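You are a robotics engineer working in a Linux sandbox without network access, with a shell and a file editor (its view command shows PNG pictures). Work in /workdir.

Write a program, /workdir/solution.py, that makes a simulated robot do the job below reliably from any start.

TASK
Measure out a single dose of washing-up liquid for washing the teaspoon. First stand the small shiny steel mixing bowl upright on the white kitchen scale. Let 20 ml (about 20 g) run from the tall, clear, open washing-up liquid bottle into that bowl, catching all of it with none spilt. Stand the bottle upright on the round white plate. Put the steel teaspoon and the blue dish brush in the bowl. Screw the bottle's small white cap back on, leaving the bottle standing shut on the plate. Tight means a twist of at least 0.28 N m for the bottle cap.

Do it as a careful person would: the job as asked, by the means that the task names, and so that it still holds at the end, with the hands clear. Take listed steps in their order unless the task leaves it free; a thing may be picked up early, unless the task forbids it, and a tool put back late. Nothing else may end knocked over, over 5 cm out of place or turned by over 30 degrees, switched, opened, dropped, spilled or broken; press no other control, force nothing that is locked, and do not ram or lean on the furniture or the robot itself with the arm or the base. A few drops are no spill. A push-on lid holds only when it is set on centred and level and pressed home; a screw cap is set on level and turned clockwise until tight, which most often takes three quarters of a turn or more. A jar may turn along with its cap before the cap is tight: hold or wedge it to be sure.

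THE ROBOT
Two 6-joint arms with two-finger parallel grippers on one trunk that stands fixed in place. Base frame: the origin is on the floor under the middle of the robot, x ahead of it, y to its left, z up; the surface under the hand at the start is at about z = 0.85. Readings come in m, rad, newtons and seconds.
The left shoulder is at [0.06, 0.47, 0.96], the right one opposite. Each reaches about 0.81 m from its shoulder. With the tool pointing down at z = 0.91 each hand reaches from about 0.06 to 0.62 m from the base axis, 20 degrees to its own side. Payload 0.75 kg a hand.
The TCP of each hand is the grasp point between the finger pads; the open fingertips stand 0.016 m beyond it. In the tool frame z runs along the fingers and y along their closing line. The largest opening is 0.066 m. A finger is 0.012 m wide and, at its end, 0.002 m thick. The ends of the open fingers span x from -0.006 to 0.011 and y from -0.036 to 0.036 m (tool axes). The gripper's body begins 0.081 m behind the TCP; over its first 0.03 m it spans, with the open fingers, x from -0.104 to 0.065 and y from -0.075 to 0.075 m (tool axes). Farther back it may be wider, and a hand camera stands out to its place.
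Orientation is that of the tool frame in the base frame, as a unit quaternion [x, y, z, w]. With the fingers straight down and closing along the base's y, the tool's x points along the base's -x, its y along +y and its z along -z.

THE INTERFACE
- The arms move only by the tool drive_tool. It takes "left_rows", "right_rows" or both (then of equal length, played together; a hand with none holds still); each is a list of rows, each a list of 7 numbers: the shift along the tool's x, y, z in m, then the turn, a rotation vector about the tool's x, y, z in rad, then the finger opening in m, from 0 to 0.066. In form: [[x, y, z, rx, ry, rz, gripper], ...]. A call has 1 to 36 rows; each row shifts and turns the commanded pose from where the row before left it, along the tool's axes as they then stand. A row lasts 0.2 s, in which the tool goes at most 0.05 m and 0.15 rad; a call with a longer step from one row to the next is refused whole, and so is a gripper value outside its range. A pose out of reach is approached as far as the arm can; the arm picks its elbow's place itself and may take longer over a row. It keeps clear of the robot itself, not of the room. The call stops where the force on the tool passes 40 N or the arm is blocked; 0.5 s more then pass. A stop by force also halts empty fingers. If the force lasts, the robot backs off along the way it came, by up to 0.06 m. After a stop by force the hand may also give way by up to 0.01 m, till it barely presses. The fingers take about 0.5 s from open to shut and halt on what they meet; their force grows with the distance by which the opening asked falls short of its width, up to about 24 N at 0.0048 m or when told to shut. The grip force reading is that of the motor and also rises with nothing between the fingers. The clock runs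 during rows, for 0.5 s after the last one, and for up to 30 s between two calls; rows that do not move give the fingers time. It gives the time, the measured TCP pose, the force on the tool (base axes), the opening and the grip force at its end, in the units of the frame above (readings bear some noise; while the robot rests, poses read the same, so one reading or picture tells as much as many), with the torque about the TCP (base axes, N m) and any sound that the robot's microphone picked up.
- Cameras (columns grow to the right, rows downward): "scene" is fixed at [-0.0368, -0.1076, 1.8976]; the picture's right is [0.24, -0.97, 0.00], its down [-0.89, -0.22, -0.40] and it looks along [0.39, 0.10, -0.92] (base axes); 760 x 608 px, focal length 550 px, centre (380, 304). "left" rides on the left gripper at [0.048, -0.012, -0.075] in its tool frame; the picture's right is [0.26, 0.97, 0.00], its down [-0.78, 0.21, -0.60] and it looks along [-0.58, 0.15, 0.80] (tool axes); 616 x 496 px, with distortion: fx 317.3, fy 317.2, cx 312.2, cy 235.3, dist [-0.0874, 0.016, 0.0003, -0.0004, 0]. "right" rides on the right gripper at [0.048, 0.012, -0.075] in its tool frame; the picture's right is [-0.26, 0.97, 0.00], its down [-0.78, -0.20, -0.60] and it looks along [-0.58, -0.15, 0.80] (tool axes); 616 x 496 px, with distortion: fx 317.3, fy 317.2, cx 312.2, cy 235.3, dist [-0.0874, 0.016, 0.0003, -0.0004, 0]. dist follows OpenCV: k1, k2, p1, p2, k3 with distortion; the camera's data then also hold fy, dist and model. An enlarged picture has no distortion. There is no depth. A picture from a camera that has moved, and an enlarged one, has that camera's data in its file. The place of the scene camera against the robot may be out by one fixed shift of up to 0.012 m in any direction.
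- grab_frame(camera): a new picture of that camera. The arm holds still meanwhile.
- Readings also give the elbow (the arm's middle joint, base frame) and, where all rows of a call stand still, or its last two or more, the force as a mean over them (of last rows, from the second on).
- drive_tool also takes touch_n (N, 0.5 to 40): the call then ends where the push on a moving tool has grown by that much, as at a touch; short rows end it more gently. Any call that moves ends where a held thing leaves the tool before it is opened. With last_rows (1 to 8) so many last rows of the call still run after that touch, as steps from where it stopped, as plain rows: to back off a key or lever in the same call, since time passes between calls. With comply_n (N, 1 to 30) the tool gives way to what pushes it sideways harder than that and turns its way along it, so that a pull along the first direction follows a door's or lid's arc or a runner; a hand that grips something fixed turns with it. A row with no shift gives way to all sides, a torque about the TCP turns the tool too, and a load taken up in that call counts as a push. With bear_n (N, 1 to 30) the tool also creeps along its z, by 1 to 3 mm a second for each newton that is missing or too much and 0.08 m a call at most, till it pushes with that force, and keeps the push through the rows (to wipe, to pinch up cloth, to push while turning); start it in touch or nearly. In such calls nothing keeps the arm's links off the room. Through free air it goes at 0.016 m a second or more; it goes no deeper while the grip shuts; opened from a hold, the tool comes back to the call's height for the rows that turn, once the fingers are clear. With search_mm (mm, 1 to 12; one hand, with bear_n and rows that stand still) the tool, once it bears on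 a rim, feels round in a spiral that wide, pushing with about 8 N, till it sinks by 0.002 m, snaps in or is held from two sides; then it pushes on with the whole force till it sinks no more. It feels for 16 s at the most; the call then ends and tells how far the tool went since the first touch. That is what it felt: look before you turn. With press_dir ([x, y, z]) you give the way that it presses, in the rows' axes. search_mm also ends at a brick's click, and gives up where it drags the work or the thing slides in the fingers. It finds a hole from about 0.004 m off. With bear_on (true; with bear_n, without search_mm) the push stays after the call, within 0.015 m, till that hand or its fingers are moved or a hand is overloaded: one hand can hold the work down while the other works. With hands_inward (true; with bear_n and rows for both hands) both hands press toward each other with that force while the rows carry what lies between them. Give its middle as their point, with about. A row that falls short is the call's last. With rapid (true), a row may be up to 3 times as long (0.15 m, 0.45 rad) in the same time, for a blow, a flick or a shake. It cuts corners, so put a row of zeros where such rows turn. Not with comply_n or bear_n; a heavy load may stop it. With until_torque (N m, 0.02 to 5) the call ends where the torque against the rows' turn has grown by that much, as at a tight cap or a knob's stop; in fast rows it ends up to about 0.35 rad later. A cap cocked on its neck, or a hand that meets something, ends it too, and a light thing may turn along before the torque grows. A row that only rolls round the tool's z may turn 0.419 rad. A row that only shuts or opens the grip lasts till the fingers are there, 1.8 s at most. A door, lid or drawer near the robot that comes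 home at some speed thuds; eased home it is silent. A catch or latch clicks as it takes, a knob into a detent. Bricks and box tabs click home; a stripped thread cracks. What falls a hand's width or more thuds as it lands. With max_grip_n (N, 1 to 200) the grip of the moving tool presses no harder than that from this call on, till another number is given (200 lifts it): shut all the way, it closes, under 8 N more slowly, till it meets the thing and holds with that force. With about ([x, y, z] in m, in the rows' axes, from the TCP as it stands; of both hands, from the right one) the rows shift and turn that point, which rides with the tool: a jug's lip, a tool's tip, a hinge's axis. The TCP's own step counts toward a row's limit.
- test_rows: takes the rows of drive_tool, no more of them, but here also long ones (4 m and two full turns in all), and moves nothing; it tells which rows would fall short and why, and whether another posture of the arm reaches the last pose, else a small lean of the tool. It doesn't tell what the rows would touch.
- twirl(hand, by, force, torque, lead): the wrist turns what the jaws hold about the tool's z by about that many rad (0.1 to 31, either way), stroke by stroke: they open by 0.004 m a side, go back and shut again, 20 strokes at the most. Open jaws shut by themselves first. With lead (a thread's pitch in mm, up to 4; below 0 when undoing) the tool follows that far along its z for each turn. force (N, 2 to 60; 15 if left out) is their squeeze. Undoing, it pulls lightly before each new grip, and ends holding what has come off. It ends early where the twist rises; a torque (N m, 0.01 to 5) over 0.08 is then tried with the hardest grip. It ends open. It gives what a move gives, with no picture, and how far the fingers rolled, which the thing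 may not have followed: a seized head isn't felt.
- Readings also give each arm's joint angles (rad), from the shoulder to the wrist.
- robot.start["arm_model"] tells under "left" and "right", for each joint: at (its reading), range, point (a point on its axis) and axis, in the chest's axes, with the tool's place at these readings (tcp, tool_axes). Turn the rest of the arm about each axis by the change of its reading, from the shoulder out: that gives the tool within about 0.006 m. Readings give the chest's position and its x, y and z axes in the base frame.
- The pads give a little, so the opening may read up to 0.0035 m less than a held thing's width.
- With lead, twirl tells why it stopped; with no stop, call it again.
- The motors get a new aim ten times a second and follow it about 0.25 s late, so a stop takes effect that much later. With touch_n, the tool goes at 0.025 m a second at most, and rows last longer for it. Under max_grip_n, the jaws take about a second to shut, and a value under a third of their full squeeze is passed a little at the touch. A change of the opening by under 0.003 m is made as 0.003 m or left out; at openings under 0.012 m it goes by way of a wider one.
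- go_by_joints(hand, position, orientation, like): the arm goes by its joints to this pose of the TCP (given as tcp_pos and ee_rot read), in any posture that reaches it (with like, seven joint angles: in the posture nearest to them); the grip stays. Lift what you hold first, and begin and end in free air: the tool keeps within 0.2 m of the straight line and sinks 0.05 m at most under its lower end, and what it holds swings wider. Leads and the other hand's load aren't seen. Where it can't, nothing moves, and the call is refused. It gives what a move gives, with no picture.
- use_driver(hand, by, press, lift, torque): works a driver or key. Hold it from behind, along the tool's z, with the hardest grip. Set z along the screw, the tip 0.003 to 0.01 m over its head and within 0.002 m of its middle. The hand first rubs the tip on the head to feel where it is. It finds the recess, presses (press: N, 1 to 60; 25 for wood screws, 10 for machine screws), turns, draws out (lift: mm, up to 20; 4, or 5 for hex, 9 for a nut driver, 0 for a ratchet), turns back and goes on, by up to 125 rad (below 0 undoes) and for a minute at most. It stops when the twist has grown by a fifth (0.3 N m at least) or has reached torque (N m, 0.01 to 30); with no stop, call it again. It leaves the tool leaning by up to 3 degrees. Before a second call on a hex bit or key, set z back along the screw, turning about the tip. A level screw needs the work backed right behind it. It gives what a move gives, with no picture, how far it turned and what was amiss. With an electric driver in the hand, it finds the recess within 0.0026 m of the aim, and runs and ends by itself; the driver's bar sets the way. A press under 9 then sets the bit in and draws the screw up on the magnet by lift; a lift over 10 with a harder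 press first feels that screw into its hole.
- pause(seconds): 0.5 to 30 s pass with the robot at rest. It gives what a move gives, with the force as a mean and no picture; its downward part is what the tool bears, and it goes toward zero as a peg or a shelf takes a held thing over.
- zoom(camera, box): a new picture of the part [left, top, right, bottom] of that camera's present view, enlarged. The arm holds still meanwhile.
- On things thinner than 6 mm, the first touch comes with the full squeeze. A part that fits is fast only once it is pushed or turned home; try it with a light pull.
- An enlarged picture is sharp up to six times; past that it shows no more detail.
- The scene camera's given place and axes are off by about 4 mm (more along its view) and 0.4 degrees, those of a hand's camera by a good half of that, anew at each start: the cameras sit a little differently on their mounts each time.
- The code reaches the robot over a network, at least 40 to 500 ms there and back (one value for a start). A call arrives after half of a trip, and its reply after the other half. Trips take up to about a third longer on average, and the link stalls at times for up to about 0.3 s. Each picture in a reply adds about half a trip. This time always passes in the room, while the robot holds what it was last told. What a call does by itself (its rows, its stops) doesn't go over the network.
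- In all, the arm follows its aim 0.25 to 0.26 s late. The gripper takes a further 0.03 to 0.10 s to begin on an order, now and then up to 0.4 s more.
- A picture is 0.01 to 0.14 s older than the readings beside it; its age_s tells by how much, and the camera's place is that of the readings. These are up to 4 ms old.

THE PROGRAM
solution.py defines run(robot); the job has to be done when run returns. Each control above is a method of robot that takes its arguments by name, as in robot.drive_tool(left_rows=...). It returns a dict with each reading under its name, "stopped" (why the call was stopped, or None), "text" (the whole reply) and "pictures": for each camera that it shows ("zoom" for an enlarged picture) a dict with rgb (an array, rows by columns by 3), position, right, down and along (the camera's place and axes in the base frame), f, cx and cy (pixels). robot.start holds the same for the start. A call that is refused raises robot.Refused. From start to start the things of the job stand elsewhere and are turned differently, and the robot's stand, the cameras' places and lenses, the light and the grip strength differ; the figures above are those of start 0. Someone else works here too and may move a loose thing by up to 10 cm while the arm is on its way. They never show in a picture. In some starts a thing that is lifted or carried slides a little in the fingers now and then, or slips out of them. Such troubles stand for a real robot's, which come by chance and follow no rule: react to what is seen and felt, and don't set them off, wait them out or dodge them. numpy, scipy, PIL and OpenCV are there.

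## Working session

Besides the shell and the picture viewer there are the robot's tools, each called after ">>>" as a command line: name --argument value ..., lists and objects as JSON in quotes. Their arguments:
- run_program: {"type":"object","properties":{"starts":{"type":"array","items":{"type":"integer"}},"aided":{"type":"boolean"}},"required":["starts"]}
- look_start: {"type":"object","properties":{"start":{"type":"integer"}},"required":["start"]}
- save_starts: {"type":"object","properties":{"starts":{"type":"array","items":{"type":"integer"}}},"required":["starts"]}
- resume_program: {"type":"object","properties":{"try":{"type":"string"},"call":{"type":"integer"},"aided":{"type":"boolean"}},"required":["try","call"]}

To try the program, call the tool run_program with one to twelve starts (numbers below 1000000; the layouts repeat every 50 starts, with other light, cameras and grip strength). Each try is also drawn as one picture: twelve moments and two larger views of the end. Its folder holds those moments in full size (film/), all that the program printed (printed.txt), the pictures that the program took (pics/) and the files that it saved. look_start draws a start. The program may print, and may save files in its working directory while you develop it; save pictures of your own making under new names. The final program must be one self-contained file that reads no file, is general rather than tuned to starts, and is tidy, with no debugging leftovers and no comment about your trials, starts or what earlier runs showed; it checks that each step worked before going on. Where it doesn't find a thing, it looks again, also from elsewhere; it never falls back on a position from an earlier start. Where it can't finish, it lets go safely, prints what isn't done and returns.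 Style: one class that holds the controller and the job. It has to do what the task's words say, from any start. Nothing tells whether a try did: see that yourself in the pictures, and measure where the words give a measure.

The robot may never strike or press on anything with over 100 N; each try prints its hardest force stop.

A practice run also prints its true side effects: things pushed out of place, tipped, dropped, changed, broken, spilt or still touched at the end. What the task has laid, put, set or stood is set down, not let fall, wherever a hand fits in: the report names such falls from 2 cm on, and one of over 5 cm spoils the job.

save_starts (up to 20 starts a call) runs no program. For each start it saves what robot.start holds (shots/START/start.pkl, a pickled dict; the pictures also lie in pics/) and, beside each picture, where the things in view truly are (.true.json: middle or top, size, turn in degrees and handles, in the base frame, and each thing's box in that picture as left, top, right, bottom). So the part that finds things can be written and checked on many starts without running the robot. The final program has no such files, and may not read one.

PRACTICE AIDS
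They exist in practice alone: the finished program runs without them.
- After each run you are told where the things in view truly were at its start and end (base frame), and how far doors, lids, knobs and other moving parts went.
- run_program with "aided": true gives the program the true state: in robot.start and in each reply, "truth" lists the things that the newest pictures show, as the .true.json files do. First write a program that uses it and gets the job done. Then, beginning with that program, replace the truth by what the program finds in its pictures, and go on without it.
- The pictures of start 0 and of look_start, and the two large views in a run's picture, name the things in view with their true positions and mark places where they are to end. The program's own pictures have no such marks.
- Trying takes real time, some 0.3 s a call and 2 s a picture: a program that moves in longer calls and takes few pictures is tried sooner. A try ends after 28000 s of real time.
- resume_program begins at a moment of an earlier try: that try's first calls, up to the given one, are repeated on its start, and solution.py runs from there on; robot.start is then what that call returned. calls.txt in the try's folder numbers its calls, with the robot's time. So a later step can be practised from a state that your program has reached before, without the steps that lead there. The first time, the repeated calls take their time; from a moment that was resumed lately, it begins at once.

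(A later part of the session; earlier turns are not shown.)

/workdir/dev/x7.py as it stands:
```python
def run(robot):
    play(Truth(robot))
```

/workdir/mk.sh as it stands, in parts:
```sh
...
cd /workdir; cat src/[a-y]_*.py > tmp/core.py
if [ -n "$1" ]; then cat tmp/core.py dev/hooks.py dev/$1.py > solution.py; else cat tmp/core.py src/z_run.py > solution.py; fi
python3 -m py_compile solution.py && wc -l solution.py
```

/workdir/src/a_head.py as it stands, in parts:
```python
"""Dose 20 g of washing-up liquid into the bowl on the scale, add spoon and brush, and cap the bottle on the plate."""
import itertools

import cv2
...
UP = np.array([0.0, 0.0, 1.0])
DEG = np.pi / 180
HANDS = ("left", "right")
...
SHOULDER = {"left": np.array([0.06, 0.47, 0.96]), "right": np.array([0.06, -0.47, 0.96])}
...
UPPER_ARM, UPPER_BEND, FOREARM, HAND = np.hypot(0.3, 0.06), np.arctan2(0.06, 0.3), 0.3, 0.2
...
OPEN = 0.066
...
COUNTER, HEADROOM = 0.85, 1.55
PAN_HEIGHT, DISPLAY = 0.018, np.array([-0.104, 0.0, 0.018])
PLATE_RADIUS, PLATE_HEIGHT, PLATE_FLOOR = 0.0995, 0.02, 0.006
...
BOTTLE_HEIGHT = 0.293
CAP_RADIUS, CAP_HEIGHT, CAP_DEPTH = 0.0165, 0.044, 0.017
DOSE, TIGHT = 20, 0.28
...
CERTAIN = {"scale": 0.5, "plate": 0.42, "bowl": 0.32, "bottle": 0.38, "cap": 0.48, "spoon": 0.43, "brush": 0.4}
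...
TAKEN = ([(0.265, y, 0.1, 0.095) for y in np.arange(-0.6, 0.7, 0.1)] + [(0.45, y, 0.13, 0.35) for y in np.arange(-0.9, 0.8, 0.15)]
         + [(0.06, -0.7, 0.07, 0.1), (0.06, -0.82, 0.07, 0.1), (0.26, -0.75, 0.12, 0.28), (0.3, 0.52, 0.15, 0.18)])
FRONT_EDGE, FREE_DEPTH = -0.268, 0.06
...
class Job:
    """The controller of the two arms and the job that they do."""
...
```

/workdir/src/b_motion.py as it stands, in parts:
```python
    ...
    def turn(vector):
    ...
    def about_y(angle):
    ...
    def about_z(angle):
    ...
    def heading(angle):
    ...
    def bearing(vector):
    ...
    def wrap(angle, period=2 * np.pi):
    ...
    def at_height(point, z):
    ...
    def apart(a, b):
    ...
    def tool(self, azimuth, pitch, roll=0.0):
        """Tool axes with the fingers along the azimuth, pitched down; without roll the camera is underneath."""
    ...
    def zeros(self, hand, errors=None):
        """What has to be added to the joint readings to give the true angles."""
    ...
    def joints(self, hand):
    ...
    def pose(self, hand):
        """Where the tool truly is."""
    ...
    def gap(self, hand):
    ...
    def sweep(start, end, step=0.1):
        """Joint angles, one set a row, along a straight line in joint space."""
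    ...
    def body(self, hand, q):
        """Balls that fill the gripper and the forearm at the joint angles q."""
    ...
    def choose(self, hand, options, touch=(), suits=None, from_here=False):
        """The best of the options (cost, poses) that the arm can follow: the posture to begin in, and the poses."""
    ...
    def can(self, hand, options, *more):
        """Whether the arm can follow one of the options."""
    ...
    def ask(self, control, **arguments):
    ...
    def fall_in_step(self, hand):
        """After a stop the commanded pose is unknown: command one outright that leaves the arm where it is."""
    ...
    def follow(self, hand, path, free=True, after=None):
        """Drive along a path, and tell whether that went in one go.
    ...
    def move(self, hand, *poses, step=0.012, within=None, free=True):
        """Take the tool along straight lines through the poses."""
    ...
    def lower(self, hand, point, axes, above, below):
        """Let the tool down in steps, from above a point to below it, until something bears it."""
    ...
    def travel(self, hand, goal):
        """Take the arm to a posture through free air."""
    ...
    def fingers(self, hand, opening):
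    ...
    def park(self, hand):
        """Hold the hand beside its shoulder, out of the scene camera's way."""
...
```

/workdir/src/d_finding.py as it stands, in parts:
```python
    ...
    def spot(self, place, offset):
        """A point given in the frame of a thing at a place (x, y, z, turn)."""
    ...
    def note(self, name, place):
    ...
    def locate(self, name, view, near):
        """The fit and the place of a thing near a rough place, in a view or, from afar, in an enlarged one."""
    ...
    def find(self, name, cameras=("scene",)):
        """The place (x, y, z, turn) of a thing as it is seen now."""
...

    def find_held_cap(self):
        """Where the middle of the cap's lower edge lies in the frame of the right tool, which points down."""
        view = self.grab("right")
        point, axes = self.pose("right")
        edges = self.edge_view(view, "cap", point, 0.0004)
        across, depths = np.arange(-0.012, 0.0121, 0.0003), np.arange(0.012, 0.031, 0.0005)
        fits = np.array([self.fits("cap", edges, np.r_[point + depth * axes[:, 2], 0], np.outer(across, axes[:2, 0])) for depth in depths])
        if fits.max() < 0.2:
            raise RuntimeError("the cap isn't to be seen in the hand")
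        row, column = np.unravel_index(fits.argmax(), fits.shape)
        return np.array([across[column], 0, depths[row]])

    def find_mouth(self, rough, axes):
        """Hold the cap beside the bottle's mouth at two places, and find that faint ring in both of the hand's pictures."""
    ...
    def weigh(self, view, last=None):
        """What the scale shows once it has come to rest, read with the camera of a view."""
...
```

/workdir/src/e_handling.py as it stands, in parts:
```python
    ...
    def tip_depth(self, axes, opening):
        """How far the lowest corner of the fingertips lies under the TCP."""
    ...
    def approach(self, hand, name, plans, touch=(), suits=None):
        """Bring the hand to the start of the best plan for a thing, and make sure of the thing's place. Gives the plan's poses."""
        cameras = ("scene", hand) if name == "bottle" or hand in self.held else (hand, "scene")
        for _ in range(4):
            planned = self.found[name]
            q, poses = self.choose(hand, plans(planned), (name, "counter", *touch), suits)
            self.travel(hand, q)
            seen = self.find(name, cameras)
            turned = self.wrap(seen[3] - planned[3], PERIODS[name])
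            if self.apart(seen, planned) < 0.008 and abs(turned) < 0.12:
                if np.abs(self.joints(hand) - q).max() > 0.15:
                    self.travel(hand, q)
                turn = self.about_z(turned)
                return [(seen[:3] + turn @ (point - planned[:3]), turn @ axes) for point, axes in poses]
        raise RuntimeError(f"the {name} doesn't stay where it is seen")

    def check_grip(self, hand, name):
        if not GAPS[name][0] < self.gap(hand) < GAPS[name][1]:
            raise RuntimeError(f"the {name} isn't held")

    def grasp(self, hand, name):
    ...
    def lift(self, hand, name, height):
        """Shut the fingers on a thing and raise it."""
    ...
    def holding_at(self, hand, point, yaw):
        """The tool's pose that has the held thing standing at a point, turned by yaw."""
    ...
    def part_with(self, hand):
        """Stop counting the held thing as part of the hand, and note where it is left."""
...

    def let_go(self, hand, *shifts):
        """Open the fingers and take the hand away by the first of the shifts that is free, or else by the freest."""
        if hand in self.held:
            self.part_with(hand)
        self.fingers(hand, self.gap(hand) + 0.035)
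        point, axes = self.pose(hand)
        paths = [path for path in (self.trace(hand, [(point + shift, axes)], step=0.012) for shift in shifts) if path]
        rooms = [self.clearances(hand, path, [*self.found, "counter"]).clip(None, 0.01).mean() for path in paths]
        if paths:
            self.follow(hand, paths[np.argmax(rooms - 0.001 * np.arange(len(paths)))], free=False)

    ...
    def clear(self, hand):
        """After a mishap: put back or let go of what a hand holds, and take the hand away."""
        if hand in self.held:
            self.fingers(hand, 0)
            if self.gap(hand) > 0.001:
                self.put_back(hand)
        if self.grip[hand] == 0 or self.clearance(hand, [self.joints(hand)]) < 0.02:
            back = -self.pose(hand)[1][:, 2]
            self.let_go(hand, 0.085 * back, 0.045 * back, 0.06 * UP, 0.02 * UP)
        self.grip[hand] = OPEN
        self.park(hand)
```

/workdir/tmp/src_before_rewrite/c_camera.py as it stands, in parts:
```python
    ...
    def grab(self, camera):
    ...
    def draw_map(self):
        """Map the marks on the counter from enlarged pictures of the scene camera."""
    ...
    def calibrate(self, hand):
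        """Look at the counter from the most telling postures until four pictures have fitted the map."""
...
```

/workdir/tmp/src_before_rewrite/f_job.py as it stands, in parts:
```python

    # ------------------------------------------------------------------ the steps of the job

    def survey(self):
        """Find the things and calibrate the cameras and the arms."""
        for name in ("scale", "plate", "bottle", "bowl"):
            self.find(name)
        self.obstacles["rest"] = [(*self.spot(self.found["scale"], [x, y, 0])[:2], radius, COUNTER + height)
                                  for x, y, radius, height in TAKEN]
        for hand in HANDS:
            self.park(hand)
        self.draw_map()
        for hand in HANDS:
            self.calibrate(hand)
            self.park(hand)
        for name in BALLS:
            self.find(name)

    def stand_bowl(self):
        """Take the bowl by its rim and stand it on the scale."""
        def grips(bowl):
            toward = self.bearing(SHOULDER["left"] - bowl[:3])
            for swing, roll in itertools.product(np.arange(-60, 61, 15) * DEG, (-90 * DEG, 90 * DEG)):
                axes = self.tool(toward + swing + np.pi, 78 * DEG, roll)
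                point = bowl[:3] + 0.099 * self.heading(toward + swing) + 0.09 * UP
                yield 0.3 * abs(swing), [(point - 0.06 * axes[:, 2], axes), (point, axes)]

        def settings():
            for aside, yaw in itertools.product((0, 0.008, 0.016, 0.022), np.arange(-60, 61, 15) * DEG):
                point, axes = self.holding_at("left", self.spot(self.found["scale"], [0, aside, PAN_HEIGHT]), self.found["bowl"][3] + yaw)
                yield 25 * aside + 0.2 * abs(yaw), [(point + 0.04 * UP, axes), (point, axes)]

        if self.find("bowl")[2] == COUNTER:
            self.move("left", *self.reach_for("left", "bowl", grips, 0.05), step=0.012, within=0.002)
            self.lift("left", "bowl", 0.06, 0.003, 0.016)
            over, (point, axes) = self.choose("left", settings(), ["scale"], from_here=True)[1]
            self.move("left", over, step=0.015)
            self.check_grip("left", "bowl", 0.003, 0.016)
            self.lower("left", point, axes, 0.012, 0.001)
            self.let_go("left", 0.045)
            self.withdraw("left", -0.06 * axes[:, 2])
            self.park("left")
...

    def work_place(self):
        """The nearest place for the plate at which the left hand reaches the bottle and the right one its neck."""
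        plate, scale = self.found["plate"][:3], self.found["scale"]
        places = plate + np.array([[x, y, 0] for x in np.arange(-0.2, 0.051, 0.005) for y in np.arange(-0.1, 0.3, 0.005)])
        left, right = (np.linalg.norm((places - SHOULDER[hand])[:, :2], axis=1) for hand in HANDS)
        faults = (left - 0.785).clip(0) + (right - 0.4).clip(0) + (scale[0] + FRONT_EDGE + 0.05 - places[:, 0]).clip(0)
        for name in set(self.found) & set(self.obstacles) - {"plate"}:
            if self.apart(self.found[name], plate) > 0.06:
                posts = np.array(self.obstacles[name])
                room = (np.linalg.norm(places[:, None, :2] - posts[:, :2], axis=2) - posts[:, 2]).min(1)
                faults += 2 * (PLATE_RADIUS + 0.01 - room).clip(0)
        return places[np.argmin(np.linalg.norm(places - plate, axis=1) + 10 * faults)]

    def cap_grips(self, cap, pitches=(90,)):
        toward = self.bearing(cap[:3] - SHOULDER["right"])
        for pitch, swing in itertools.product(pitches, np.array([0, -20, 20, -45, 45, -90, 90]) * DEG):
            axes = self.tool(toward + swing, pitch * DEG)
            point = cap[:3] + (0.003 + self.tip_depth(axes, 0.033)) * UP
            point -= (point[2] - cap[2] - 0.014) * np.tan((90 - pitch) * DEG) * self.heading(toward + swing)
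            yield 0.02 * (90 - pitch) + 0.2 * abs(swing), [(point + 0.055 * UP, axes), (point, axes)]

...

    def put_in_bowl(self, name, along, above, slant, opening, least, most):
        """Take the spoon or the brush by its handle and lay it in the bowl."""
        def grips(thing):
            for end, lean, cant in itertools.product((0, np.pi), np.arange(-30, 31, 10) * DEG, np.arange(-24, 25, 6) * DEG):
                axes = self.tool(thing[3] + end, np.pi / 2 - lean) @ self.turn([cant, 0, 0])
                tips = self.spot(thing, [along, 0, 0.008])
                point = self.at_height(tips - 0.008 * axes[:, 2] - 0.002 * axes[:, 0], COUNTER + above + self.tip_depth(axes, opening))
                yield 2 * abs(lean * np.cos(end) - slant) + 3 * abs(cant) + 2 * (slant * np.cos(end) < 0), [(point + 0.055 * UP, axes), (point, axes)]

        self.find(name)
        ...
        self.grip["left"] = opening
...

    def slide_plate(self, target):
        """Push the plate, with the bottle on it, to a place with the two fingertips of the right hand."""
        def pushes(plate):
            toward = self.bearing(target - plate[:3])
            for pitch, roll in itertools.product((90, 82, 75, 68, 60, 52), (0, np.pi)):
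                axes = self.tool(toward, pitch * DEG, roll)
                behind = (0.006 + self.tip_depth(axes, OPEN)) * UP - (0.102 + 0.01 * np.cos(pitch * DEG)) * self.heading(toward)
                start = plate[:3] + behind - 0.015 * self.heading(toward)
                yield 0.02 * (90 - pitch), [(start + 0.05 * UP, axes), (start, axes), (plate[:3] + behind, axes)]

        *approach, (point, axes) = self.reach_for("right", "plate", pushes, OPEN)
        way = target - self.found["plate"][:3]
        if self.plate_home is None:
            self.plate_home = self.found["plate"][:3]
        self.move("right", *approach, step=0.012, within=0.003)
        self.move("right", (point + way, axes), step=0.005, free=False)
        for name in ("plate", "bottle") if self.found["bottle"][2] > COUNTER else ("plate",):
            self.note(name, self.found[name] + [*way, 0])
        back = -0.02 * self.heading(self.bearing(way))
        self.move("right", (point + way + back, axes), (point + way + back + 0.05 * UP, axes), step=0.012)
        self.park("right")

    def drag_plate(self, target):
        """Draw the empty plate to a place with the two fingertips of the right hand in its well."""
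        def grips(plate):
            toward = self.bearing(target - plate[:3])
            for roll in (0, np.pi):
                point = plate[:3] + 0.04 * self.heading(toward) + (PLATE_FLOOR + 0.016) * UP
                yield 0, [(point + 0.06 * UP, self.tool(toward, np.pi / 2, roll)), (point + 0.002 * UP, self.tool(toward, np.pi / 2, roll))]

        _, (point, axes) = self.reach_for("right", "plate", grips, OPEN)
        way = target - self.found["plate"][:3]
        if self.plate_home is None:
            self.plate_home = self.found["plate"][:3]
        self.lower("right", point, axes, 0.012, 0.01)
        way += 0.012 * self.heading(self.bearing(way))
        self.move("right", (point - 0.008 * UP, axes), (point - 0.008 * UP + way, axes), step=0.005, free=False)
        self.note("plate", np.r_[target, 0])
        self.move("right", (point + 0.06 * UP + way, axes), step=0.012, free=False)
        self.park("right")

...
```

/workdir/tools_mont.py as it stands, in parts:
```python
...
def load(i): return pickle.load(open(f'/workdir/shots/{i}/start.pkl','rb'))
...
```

```bash
cd /workdir && python3 - <<'E'
p='src/e_handling.py'; s=open(p).read()
s=s.replace('''    def let_go(self, hand, *shifts):
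        """Open the fingers and take''','''    def let_go(self, hand, wider, *shifts):
        """Open the fingers wider and take''').replace("self.gap(hand) + 0.035)","self.gap(hand) + wider)").replace("self.let_go(hand, 0.085 * back","self.let_go(hand, 0.03, 0.085 * back")
s=s.replace("planned = self.found[name]\n","planned = self.known(name)\n")
open(p,'w').write(s)
p='src/d_finding.py'; s=open(p).read()
s=s.replace('''    def find_held_cap(self):''','''    def known(self, name):
        """The place at which a thing was last seen or left."""
        return self.found[name] if name in self.found else self.find(name)

    def find_held_cap(self):''')
open(p,'w').write(s)
p='src/a_head.py'; s=open(p).read()
s=s.replace("import itertools\n","import contextlib\nimport itertools\n")
open(p,'w').write(s)

p='src/f_job.py'; s=open(p).read()
def part(a,b): return s[s.index("    def "+a):s.index("    def "+b)]
work_place=part("work_place","cap_grips"); layings=part("layings","put_in_bowl")
new='''
    # ------------------------------------------------------------------ the steps of the job

    def survey(self):
        """Find the things and calibrate the cameras and the arms."""
        for hand in HANDS:
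            self.park(hand)
        scale = self.find("scale")
        self.obstacles["rest"] = [(*self.spot(scale, [x, y, 0])[:2], radius, COUNTER + height) for x, y, radius, height in TAKEN]
        for name in ("bowl", "plate", "bottle"):
            self.find(name)
        self.draw_map()
        for hand in HANDS:
            self.calibrate(hand)
            self.park(hand)
        for name in ("scale", "bowl", "plate", "bottle", "brush", "spoon", "cap"):
            with contextlib.suppress(RuntimeError):
                self.find(name)

    def stand_bowl(self):
        """Take the bowl by its rim and stand it on the scale."""
        scale = self.found["scale"]

        def grips(bowl):
            toward = self.bearing(SHOULDER["left"] - bowl[:3])
            carried = self.about_z(self.bearing(SHOULDER["left"] - scale[:3]) - toward)
            for swing, lean, roll in itertools.product(np.arange(-60, 61, 15) * DEG, np.arange(-30, 31, 10) * DEG, (-90 * DEG, 90 * DEG)):
                axes = self.tool(toward + swing + np.pi, 78 * DEG, roll) @ self.about_y(lean)
                rim = 0.099 * self.heading(toward + swing) + 0.09 * UP
                stretch = np.linalg.norm(scale[:3] + 0.05 * UP + carried @ (rim - HAND * axes[:, 2]) - SHOULDER["left"])
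                yield (0.3 * abs(swing) + 0.5 * abs(lean) + 20 * max(stretch - 0.57, 0),
                       [(bowl[:3] + rim - 0.06 * axes[:, 2], axes), (bowl[:3] + rim, axes)])

        def settings():
            for aside, yaw in itertools.product((0, 0.008, 0.016), np.arange(-60, 61, 10) * DEG):
                point, axes = self.holding_at("left", self.spot(scale, [0, aside, PAN_HEIGHT]), self.found["bowl"][3] + yaw)
                yield 25 * aside + 0.2 * abs(yaw), [(point + 0.035 * UP, axes), (point, axes)]

        if self.apart(self.find("bowl"), scale) < 0.03:
            return
        self.move("left", *self.approach_open("left", "bowl", grips, 0.05), within=0.002)
        self.lift("left", "bowl", 0.055)
        over, (point, axes) = self.choose("left", settings(), ["scale"], from_here=True)[1]
        self.move("left", over, step=0.015)
        self.check_grip("left", "bowl")
        self.lower("left", point, axes, 0.018, 0.001)
        self.let_go("left", 0.035, -0.06 * axes[:, 2])
        self.park("left")
        if self.apart(self.find("bowl"), scale) >= 0.03:
            raise RuntimeError("the bowl isn't on the scale")

''' + work_place + '''    def slide_plate(self, target):
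        """Push the plate, with the bottle on it, to a place with the two fingertips of the right hand."""
        def pushes(plate):
            toward = self.bearing(target - plate[:3])
            for pitch, roll in itertools.product((90, 82, 75, 68, 60, 52), (0, np.pi)):
                axes = self.tool(toward, pitch * DEG, roll)
                behind = (0.006 + self.tip_depth(axes, OPEN)) * UP - (0.102 + 0.01 * np.cos(pitch * DEG)) * self.heading(toward)
                start = plate[:3] + behind - 0.015 * self.heading(toward)
                yield 0.02 * (90 - pitch), [(start + 0.05 * UP, axes), (start, axes), (plate[:3] + behind, axes)]

        *way_down, (point, axes) = self.approach_open("right", "plate", pushes)
        way = target - self.found["plate"][:3]
        if self.plate_home is None:
            self.plate_home = self.found["plate"][:3]
        self.move("right", *way_down, within=0.003)
        self.move("right", (point + way, axes), step=0.005, free=False)
        for name in ("plate", "bottle") if self.found["bottle"][2] > COUNTER else ("plate",):
            self.note(name, self.found[name] + [*way, 0])
        back = -0.02 * self.heading(self.bearing(way))
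        self.move("right", (point + way + back, axes), (point + way + back + 0.05 * UP, axes))
        self.park("right")

    def drag_plate(self, target):
        """Draw the empty plate to a place with the two fingertips of the right hand in its well."""
        def grips(plate):
            toward = self.bearing(target - plate[:3])
            point = plate[:3] + 0.04 * self.heading(toward) + (PLATE_FLOOR + 0.018) * UP
            for roll in (0, np.pi):
                axes = self.tool(toward, np.pi / 2, roll)
                yield 0, [(point + 0.058 * UP, axes), (point, axes)]

        _, (point, axes) = self.approach_open("right", "plate", grips)
        way = target - self.found["plate"][:3]
        if self.plate_home is None:
            self.plate_home = self.found["plate"][:3]
        self.lower("right", point, axes, 0.012, 0.01)
        way += 0.012 * self.heading(self.bearing(way))
        self.move("right", (point - 0.008 * UP, axes), (point - 0.008 * UP + way, axes), step=0.005, free=False)
        self.note("plate", np.r_[target, 0])
        self.move("right", (point + 0.06 * UP + way, axes), free=False)
        self.park("right")

    def bring_plate_near(self):
        """Slide the plate to where both hands reach a bottle on it, if it stands too far off."""
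        for _ in range(3):
            if self.apart(self.find("plate"), self.work_place()) < 0.016:
                break
            (self.slide_plate if self.found["bottle"][2] > COUNTER else self.drag_plate)(self.work_place())

    def return_plate(self):
        """Slide the plate back to where it stood."""
        for _ in range(3):
            if self.plate_home is None or self.apart(self.find("plate"), self.plate_home) < 0.025:
                return
            self.find("bottle")
            self.slide_plate(self.plate_home)
        raise RuntimeError("the plate isn't back in its place")

    def cap_grips(self, cap, pitches=(90,)):
        toward = self.bearing(cap[:3] - SHOULDER["right"])
        for pitch, swing in itertools.product(pitches, np.array([0, -20, 20, -45, 45, -90, 90]) * DEG):
            axes = self.tool(toward + swing, pitch * DEG)
            point = cap[:3] + (0.005 + self.tip_depth(axes, 0.033)) * UP
            point -= (point[2] - cap[2] - 0.014) * np.tan((90 - pitch) * DEG) * self.heading(toward + swing)
            yield 0.02 * (90 - pitch) + 0.2 * abs(swing), [(point + 0.055 * UP, axes), (point, axes)]

    def lay_cap_ready(self):
        """Move the cap to where the right hand can take it from above while the bottle stands on the plate."""
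        plate, scale = self.found["plate"][:3], self.found["scale"]

        def handy(point):
            swing = self.wrap(self.bearing(point - SHOULDER["right"]) - self.bearing(plate - SHOULDER["right"]))
            return 0.3 < self.apart(point, SHOULDER["right"]) < 0.54 and swing < -0.33 and self.apart(point, plate) > 0.145

        def settings():
            cap = self.found["cap"]
            for x, y in itertools.product(np.arange(FRONT_EDGE + 0.06, FREE_DEPTH, 0.02), np.arange(-0.85, -0.25, 0.02)):
                target = self.spot(scale, [x, y, 0])
                if handy(target) and all(self.apart(target, post) > post[2] + 0.08 for post in self.obstacles["rest"]):
                    swing = self.bearing(target - SHOULDER["right"]) - self.bearing(cap[:3] - SHOULDER["right"])
                    point, axes = self.holding_at("right", target, cap[3] + swing)
                    yield 5 * self.apart(target, cap), [(point + 0.05 * UP, axes), (point, axes)]

        if handy(self.known("cap")[:3]) or ("cap" in self.taken_at and self.can("right", self.cap_grips(self.found["cap"]), ["cap", "counter"])):
            return
        self.move("right", *self.approach_open("right", "cap", lambda cap: self.cap_grips(cap, (90, 80, 70, 60, 50))), within=0.0015)
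        self.lift("right", "cap", 0.05)
        over, (point, axes) = self.choose("right", settings(), ["counter"], from_here=True)[1]
        self.move("right", over, step=0.02)
        self.check_grip("right", "cap")
        self.lower("right", point, axes, 0.014, 0.003)
        self.let_go("right", 0.035, 0.055 * UP)
        self.find("cap", ("right", "scene"))
        self.park("right")

    def prepare(self):
        self.bring_plate_near()
        self.lay_cap_ready()

    @staticmethod
    def wrist_up(q):
        """Whether the wrist is bent the way that leaves its roll free for pouring."""
        return q[4] < 0

    def body_grips(self, bottle):
        for azimuth, height in itertools.product(bottle[3] + np.array([0, np.pi]), (0.15, 0.165)):
            axes = self.tool(azimuth, 0)
            point = bottle[:3] + height * UP + 0.004 * axes[:, 2]
            yield 20 * (height - 0.15), [(point - 0.095 * axes[:, 2], axes), (point, axes), (point + 0.06 * UP, axes)]

    def turn_bottle(self, yaw):
        """Turn the standing bottle toward having its length along yaw. Its neck is oval and falls in line with the fingers."""
        def grips(bottle):
            neck, angle = bottle[:3] + (BOTTLE_HEIGHT - 0.009) * UP, self.wrap(yaw - bottle[3], np.pi)
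            for end, askew, short, pitch in itertools.product((0, np.pi), *np.radians([(0, 20, 40, 55), (0, 10, 25, 45), (0, 10, 20, 30)])):
                first, last = (self.tool(bottle[3] + end + np.sign(angle) * turn, pitch) for turn in (askew, abs(angle) - short))
                if askew <= abs(angle) - short > 0.2:
                    yield (0.6 * askew + 3 * short + pitch,
                           [(neck - 0.07 * first[:, 2], first), (neck, first), (neck, last), (neck - 0.07 * last[:, 2], last)])

        ready, first, last, clear = self.approach_open("right", "bottle", grips, suits=self.wrist_up)
        self.move("right", ready, first, within=0.003)
        self.grasp("right", "neck")
        self.move("right", last, step=0.006, free=False)
        self.note("bottle", np.r_[self.found["bottle"][:3], self.bearing(last[1][:, 2])])
        self.let_go("right", OPEN, clear[0] - last[0])
        self.park("right")

    def take_bottle(self):
        """Take the bottle across its narrow side, having turned it first if that can't be reached."""
        for _ in range(3):
            bottle = self.find("bottle")
            if self.can("right", self.body_grips(bottle), ["bottle"], self.wrist_up):
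                break
            self.turn_bottle(self.bearing(bottle[:3] - SHOULDER["right"]))
        self.move("right", *self.approach_open("right", "bottle", self.body_grips, suits=self.wrist_up)[:2], within=0.002)
        self.lift("right", "bottle", 0.06)

    def watch_scale(self):
        """Point the left hand's camera at the display."""
        def stations():
            for side in (38, 25, 50, 10):
                toward = self.found["scale"][3] - side * DEG
                point = self.spot(self.found["scale"], DISPLAY) - 0.164 * self.heading(toward) + 0.16 * UP
                yield 0.01 * abs(side - 38), [(point, self.tool(toward, 80 * DEG))]

        self.grip["left"] = OPEN
        self.travel("left", self.choose("left", stations())[0])
        return self.grab("left")

    def pour(self, view, tilt):
        """Dip the tilted bottle again and again, as far as gives a few grams each time, until the scale shows the dose."""
        level, weight = self.joints("right")[5] + tilt, self.weigh(view)
        tilt, running = tilt + 12 * DEG, False
        while weight < self.empty_weight + DOSE and tilt < 117 * DEG:
            self.check_grip("right", "bottle")
            dip, rest = (np.r_[self.joints("right")[:5], level - angle] for angle in (tilt, tilt - 7 * DEG))
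            self.follow("right", self.sweep(self.joints("right"), dip, 0.09) + [dip] * 2 + [rest] * 4, free=False)
            gained = self.weigh(view, None if running else weight) - weight
            if gained < -5:
                raise RuntimeError("the bowl has left the scale")
            weight += gained
            flow = max(gained, 0) + (3 if gained > 0 and not running else 0)
            wanted = np.clip((self.empty_weight + DOSE - weight) / 2.2, 1, 3.5)
            tilt += DEG * (0.6 * (wanted ** 0.67 - flow ** 0.67) + 0.04 * gained)
            running |= gained > 0

    def dose(self):
        """Tip the bottle over the bowl while the left hand's camera reads the scale."""
        def pourings(bowl):
            length = BOTTLE_HEIGHT - self.held["right"][1][0]
            for azimuth in np.arange(-10, 61, 5) * DEG:
                point = bowl[:3] - (length + 0.025) * self.heading(azimuth + np.pi / 2) + 0.185 * UP
                poses = [(point + 0.01 * UP, self.tool(azimuth, 0))] + [(point, self.tool(azimuth, 0, -tilt * DEG)) for tilt in (70, 118)]
                yield abs(azimuth - 15 * DEG), poses

        self.stand_bowl()
        self.take_bottle()
        upright, tipped, _ = self.approach("right", "bowl", pourings)
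        if self.found["bowl"][2] == COUNTER:
            raise RuntimeError("the bowl has left the scale")
        view = self.watch_scale()
        if self.empty_weight is None:
            self.empty_weight = self.weigh(view)
        self.move("right", tipped, step=0.02, within=0.003)
        try:
            self.pour(view, 70 * DEG)
        finally:
            self.move("right", tipped, step=0.02, free=False)
            self.ask("pause", seconds=1.5)
            self.move("right", upright, step=0.02, free=False)
        weight = self.weigh(view)
        self.park("left")
        if weight < self.empty_weight + DOSE - 1:
            raise RuntimeError(f"only {weight - self.empty_weight} g ran from the bottle")
        self.weight = weight

    def bottle_on_plate(self):
        return self.apart(self.find("plate"), self.find("bottle")) < 0.03

    def stand_bottle(self):
        """Stand the bottle in the middle of the plate, its length toward the left arm as far as that goes."""
        def settings(plate):
            wanted = self.bearing(plate[:3] - SHOULDER["left"])
            for yaw in np.arange(-180, 180, 5) * DEG:
                point, axes = self.holding_at("right", plate[:3] + PLATE_FLOOR * UP, yaw)
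                yield 2 * abs(self.wrap(yaw - wanted, np.pi)), [(point + 0.06 * UP, axes), (point, axes)]

        if "right" not in self.held:
            if self.bottle_on_plate():
                return
            self.take_bottle()
        _, (point, axes) = self.approach("right", "plate", settings)
        self.check_grip("right", "bottle")
        self.lower("right", point, axes, 0.022, 0.016)
        self.let_go("right", OPEN, -0.085 * axes[:, 2], 0.17 * UP)
        self.park("right")
        if not self.bottle_on_plate():
            raise RuntimeError("the bottle isn't on the plate")

''' + layings + '''    def bowl_has_gained(self):
        """Whether the scale shows that something has come into the bowl since it was last read."""
        before, self.weight = self.weight, self.weigh(self.watch_scale())
        self.park("left")
        return self.weight > before + 4

    def put_in_bowl(self, name, along, above, slant, opening):
        """Take the spoon or the brush by its handle and lay it in the bowl."""
        def grips(thing):
            for end, lean, cant in itertools.product((0, np.pi), np.arange(-30, 31, 10) * DEG, np.arange(-24, 25, 6) * DEG):
                axes = self.tool(thing[3] + end, np.pi / 2 - lean) @ self.turn([cant, 0, 0])
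                tips = self.spot(thing, [along, 0, 0.008])
                point = self.at_height(tips - 0.008 * axes[:, 2] - 0.002 * axes[:, 0], COUNTER + above + self.tip_depth(axes, opening))
                cost = 2 * abs(lean * np.cos(end) - slant) + 3 * abs(cant) + 2 * (slant * np.cos(end) < 0)
                yield cost, [(point + 0.055 * UP, axes), (point, axes)]

        if self.weight is None:
            raise RuntimeError("the dose has to come first")
        if name in self.taken_at and self.bowl_has_gained():
            return
        self.find(name)
        ready, (point, axes) = self.approach_open("left", name, grips)
        self.grip["left"] = opening
        self.move("left", ready, (point + 0.014 * UP, axes))
        self.lower("left", point, axes, 0.012, 0.012 if above == 0 else 0.001)
        self.lift("left", name, 0.06)
        poses = self.approach("left", "bowl", self.layings, ["scale", "spoon"])
        self.check_grip("left", name)
        self.move("left", *poses, step=0.01, within=0.003)
        self.check_grip("left", name)
        balls = self.body("left", self.joints("left"))[:len(self.load["left"])]
        self.part_with("left")
        self.obstacles[name] = np.c_[balls[:, :2], balls[:, 3] + 0.03, balls[:, 2] + balls[:, 3] + 0.01]
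        self.fingers("left", self.gap("left") + 0.016)
        self.move("left", *poses[1::-1], free=False)
        if not self.bowl_has_gained():
            raise RuntimeError(f"the {name} isn't in the bowl")

    def put_spoon_in(self):
        self.put_in_bowl("spoon", along=-0.012, above=0, slant=0, opening=0.03)

    def put_brush_in(self):
        self.put_in_bowl("brush", along=-0.01, above=0.007, slant=-20 * DEG, opening=0.045)

    def face_bottle(self):
        """Have the bottle's length point to the left arm."""
        for turns_left in (2, 1, 0):
            bottle = self.find("bottle")
            wanted = self.bearing(bottle[:3] - SHOULDER["left"])
            if not turns_left or abs(self.wrap(bottle[3] - wanted, np.pi)) < 24 * DEG:
                return
            self.turn_bottle(wanted)

    def steady_bottle(self):
        """Hold the standing bottle with the left hand."""
        def grips(bottle):
            toward = self.bearing(bottle[:3] - SHOULDER["left"])
            askew = self.wrap(bottle[3] - toward, np.pi)
            for share, short in itertools.product((1, 0.75, 0.5, 0.25), (0, 0.005, 0.01, 0.015)):
                axes = self.tool(toward + share * askew, 0)
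                point = bottle[:3] + 0.125 * UP - short * axes[:, 2]
                yield 3 * (1 - share) * abs(askew) + 30 * short, [(point - 0.085 * axes[:, 2], axes), (point, axes)]

        self.move("left", *self.approach_open("left", "bottle", grips, suits=lambda q: abs(q[3]) < 1.7), step=0.008, within=0.0015)
        self.grasp("left", "bottle")

    def top_of_bottle(self):
        """Roughly where the mouth of the held bottle is. The bottle leans as it is shifted, so its top moves most."""
        standing = self.found["bottle"]
        fit, held = self.locate("bottle", self.cameras["scene"], standing)
        return standing[:3] + BOTTLE_HEIGHT * UP + (1.35 * (held - standing)[:3] if fit > CERTAIN["bottle"] else 0)

    def set_cap_on(self, mouth):
        """Fetch the cap and let it down over the neck."""
        self.move("right", *self.approach_open("right", "cap", self.cap_grips), within=0.001)
        self.lift("right", "cap", 0.05)
        axes = self.tool(self.bearing(mouth - SHOULDER["right"]), np.pi / 2, -2.85)
        beside = mouth + 0.018 * UP - axes @ (self.held["right"][1] + [0.03, 0, 0])
        self.travel("right", self.choose("right", [(0, [(beside, axes)])], ["bottle"])[0])
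        for _ in range(3):
            self.check_grip("right", "cap")
            mouth = self.find_mouth(mouth, axes)
            offset = self.find_held_cap()
            point = mouth - axes @ offset
            self.move("right", (point + 0.014 * UP, axes), step=0.01)
            self.move("right", (point + 0.006 * UP, axes), step=0.005, within=0.001)
            self.lower("right", point - CAP_DEPTH * UP, axes, CAP_DEPTH + 0.006, 0.01)
            if self.pose("right")[0][2] > point[2] - CAP_DEPTH + 0.007:
                self.roll("right", 0, bear_n=8, search_mm=6)
            if self.pose("right")[0][2] < point[2] - CAP_DEPTH + 0.007:
                point, axes = self.pose("right")
                self.cap_seat = point + axes @ offset
                self.part_with("right")
                return offset
            self.move("right", (point + 0.018 * UP, axes), step=0.006, free=False)
        raise RuntimeError("the cap doesn't go over the neck")

    def regrip_cap(self):
        """Take the cap on the neck anew, in the middle of the fingers and with the wrist rolled back."""
        point, axes = self.cap_seat + 0.019 * UP, self.tool(self.bearing(self.cap_seat - SHOULDER["right"]), np.pi / 2, -2.85)
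        if self.grip["right"] == 0:
            self.fall_in_step("right")
            self.fingers("right", self.gap("right") + 0.016)
            self.follow("right", self.sweep(self.joints("right"), np.r_[self.joints("right")[:5], -2.85], 0.14))
        else:
            self.travel("right", self.choose("right", [(0, [(point + 0.045 * UP, axes), (point, axes)])], ["bottle", "cap"])[0])
        self.move("right", (point, axes), within=0.001)
        self.grasp("right", "cap")
        self.move("right", (point - 0.006 * UP, axes), free=False)

    def tighten_cap(self, in_hand):
        """Turn the cap clockwise, stroke by stroke, until the twist is well past tight or the fingers slip on it."""
        readings, twists = [], np.zeros(1)
        for stroke in range(3):
            if stroke or not in_hand:
                self.regrip_cap()
            while self.joints("right")[5] < 2.7:
                self.roll("right", 0.07 if twists[-1] > 0.08 else 0.2)
                self.check_grip("right", "cap")
                readings.append(self.reading["right_ft_torque"][2])
                twists = readings - np.median(readings[:9])
                if twists[-1] > TIGHT + 0.2 or (twists.max() > TIGHT + 0.02 and twists.argmax() < len(twists) - 4):
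                    self.cap_tight = True
                    return
        raise RuntimeError("the cap doesn't get tight")

    def shut_bottle(self):
        """Screw the cap on with the right hand while the left one keeps the bottle from turning."""
        if not self.cap_tight:
            self.stand_bottle()
            self.bring_plate_near()
            if self.cap_seat is None:
                self.lay_cap_ready()
            self.face_bottle()
            self.steady_bottle()
            mouth = self.top_of_bottle()
            if self.cap_seat is None:
                self.tighten_cap(in_hand=abs(self.set_cap_on(mouth)[0]) < 0.0035)
            else:
                self.cap_seat = mouth - CAP_DEPTH * UP
                self.tighten_cap(in_hand=False)
            axes = self.pose("right")[1]
            self.let_go("right", OPEN, 0.045 * UP, 0.02 * UP + 0.05 * axes[:, 0], 0.02 * UP - 0.05 * axes[:, 0])
            self.park("right")
            self.let_go("left", OPEN, -0.085 * self.pose("left")[1][:, 2])
            self.park("left")
        if not self.bottle_on_plate():
            raise RuntimeError("the bottle isn't on the plate")
        if self.find("cap")[2] == COUNTER:
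            self.cap_seat, self.cap_tight = None, False
            raise RuntimeError("the cap isn't on the bottle")

    # ------------------------------------------------------------------ the whole job

    def attempt(self, step):
        """Try a step up to three times, clearing the hands after each mishap. Gives the last mishap, or None."""
        for _ in range(3):
            try:
                return step()
            except (RuntimeError, self.robot.Refused) as trouble:
                mishap = str(trouble)
            for hand in 2 * HANDS[::-1]:
                with contextlib.suppress(RuntimeError, self.robot.Refused):
                    self.clear(hand)
        return mishap

    def do(self):
        """Do the steps in their order, and print those that couldn't be done."""
        mishap = self.attempt(self.survey)
        if mishap:
            print(f"Nothing is done: {mishap}.")
            return
        for step, words in ((self.stand_bowl, "stand the bowl on the scale"), (self.prepare, None),
                            (self.dose, "dose the liquid"), (self.stand_bottle, "stand the bottle on the plate"),
                            (self.put_spoon_in, "put the spoon in the bowl"), (self.put_brush_in, "put the brush in the bowl"),
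                            (self.shut_bottle, "screw the cap on"), (self.return_plate, "slide the plate back")):
            mishap = self.attempt(step)
            if mishap and words:
                print(f"Not done: {words}, as {mishap}.")
'''
open(p,'w').write(new)

p='src/e_handling.py'; s=open(p).read()
s=s.replace('''    def check_grip(self''','''    def approach_open(self, hand, name, grips, opening=OPEN, suits=None):
        self.grip[hand] = opening
        return self.approach(hand, name, grips, suits=suits)

    def check_grip(self''')
open(p,'w').write(s)
open('src/z_run.py','w').write('''

def run(robot):
    Job(robot).do()
''')
E
./mk.sh
```

```text
1603 solution.py
```

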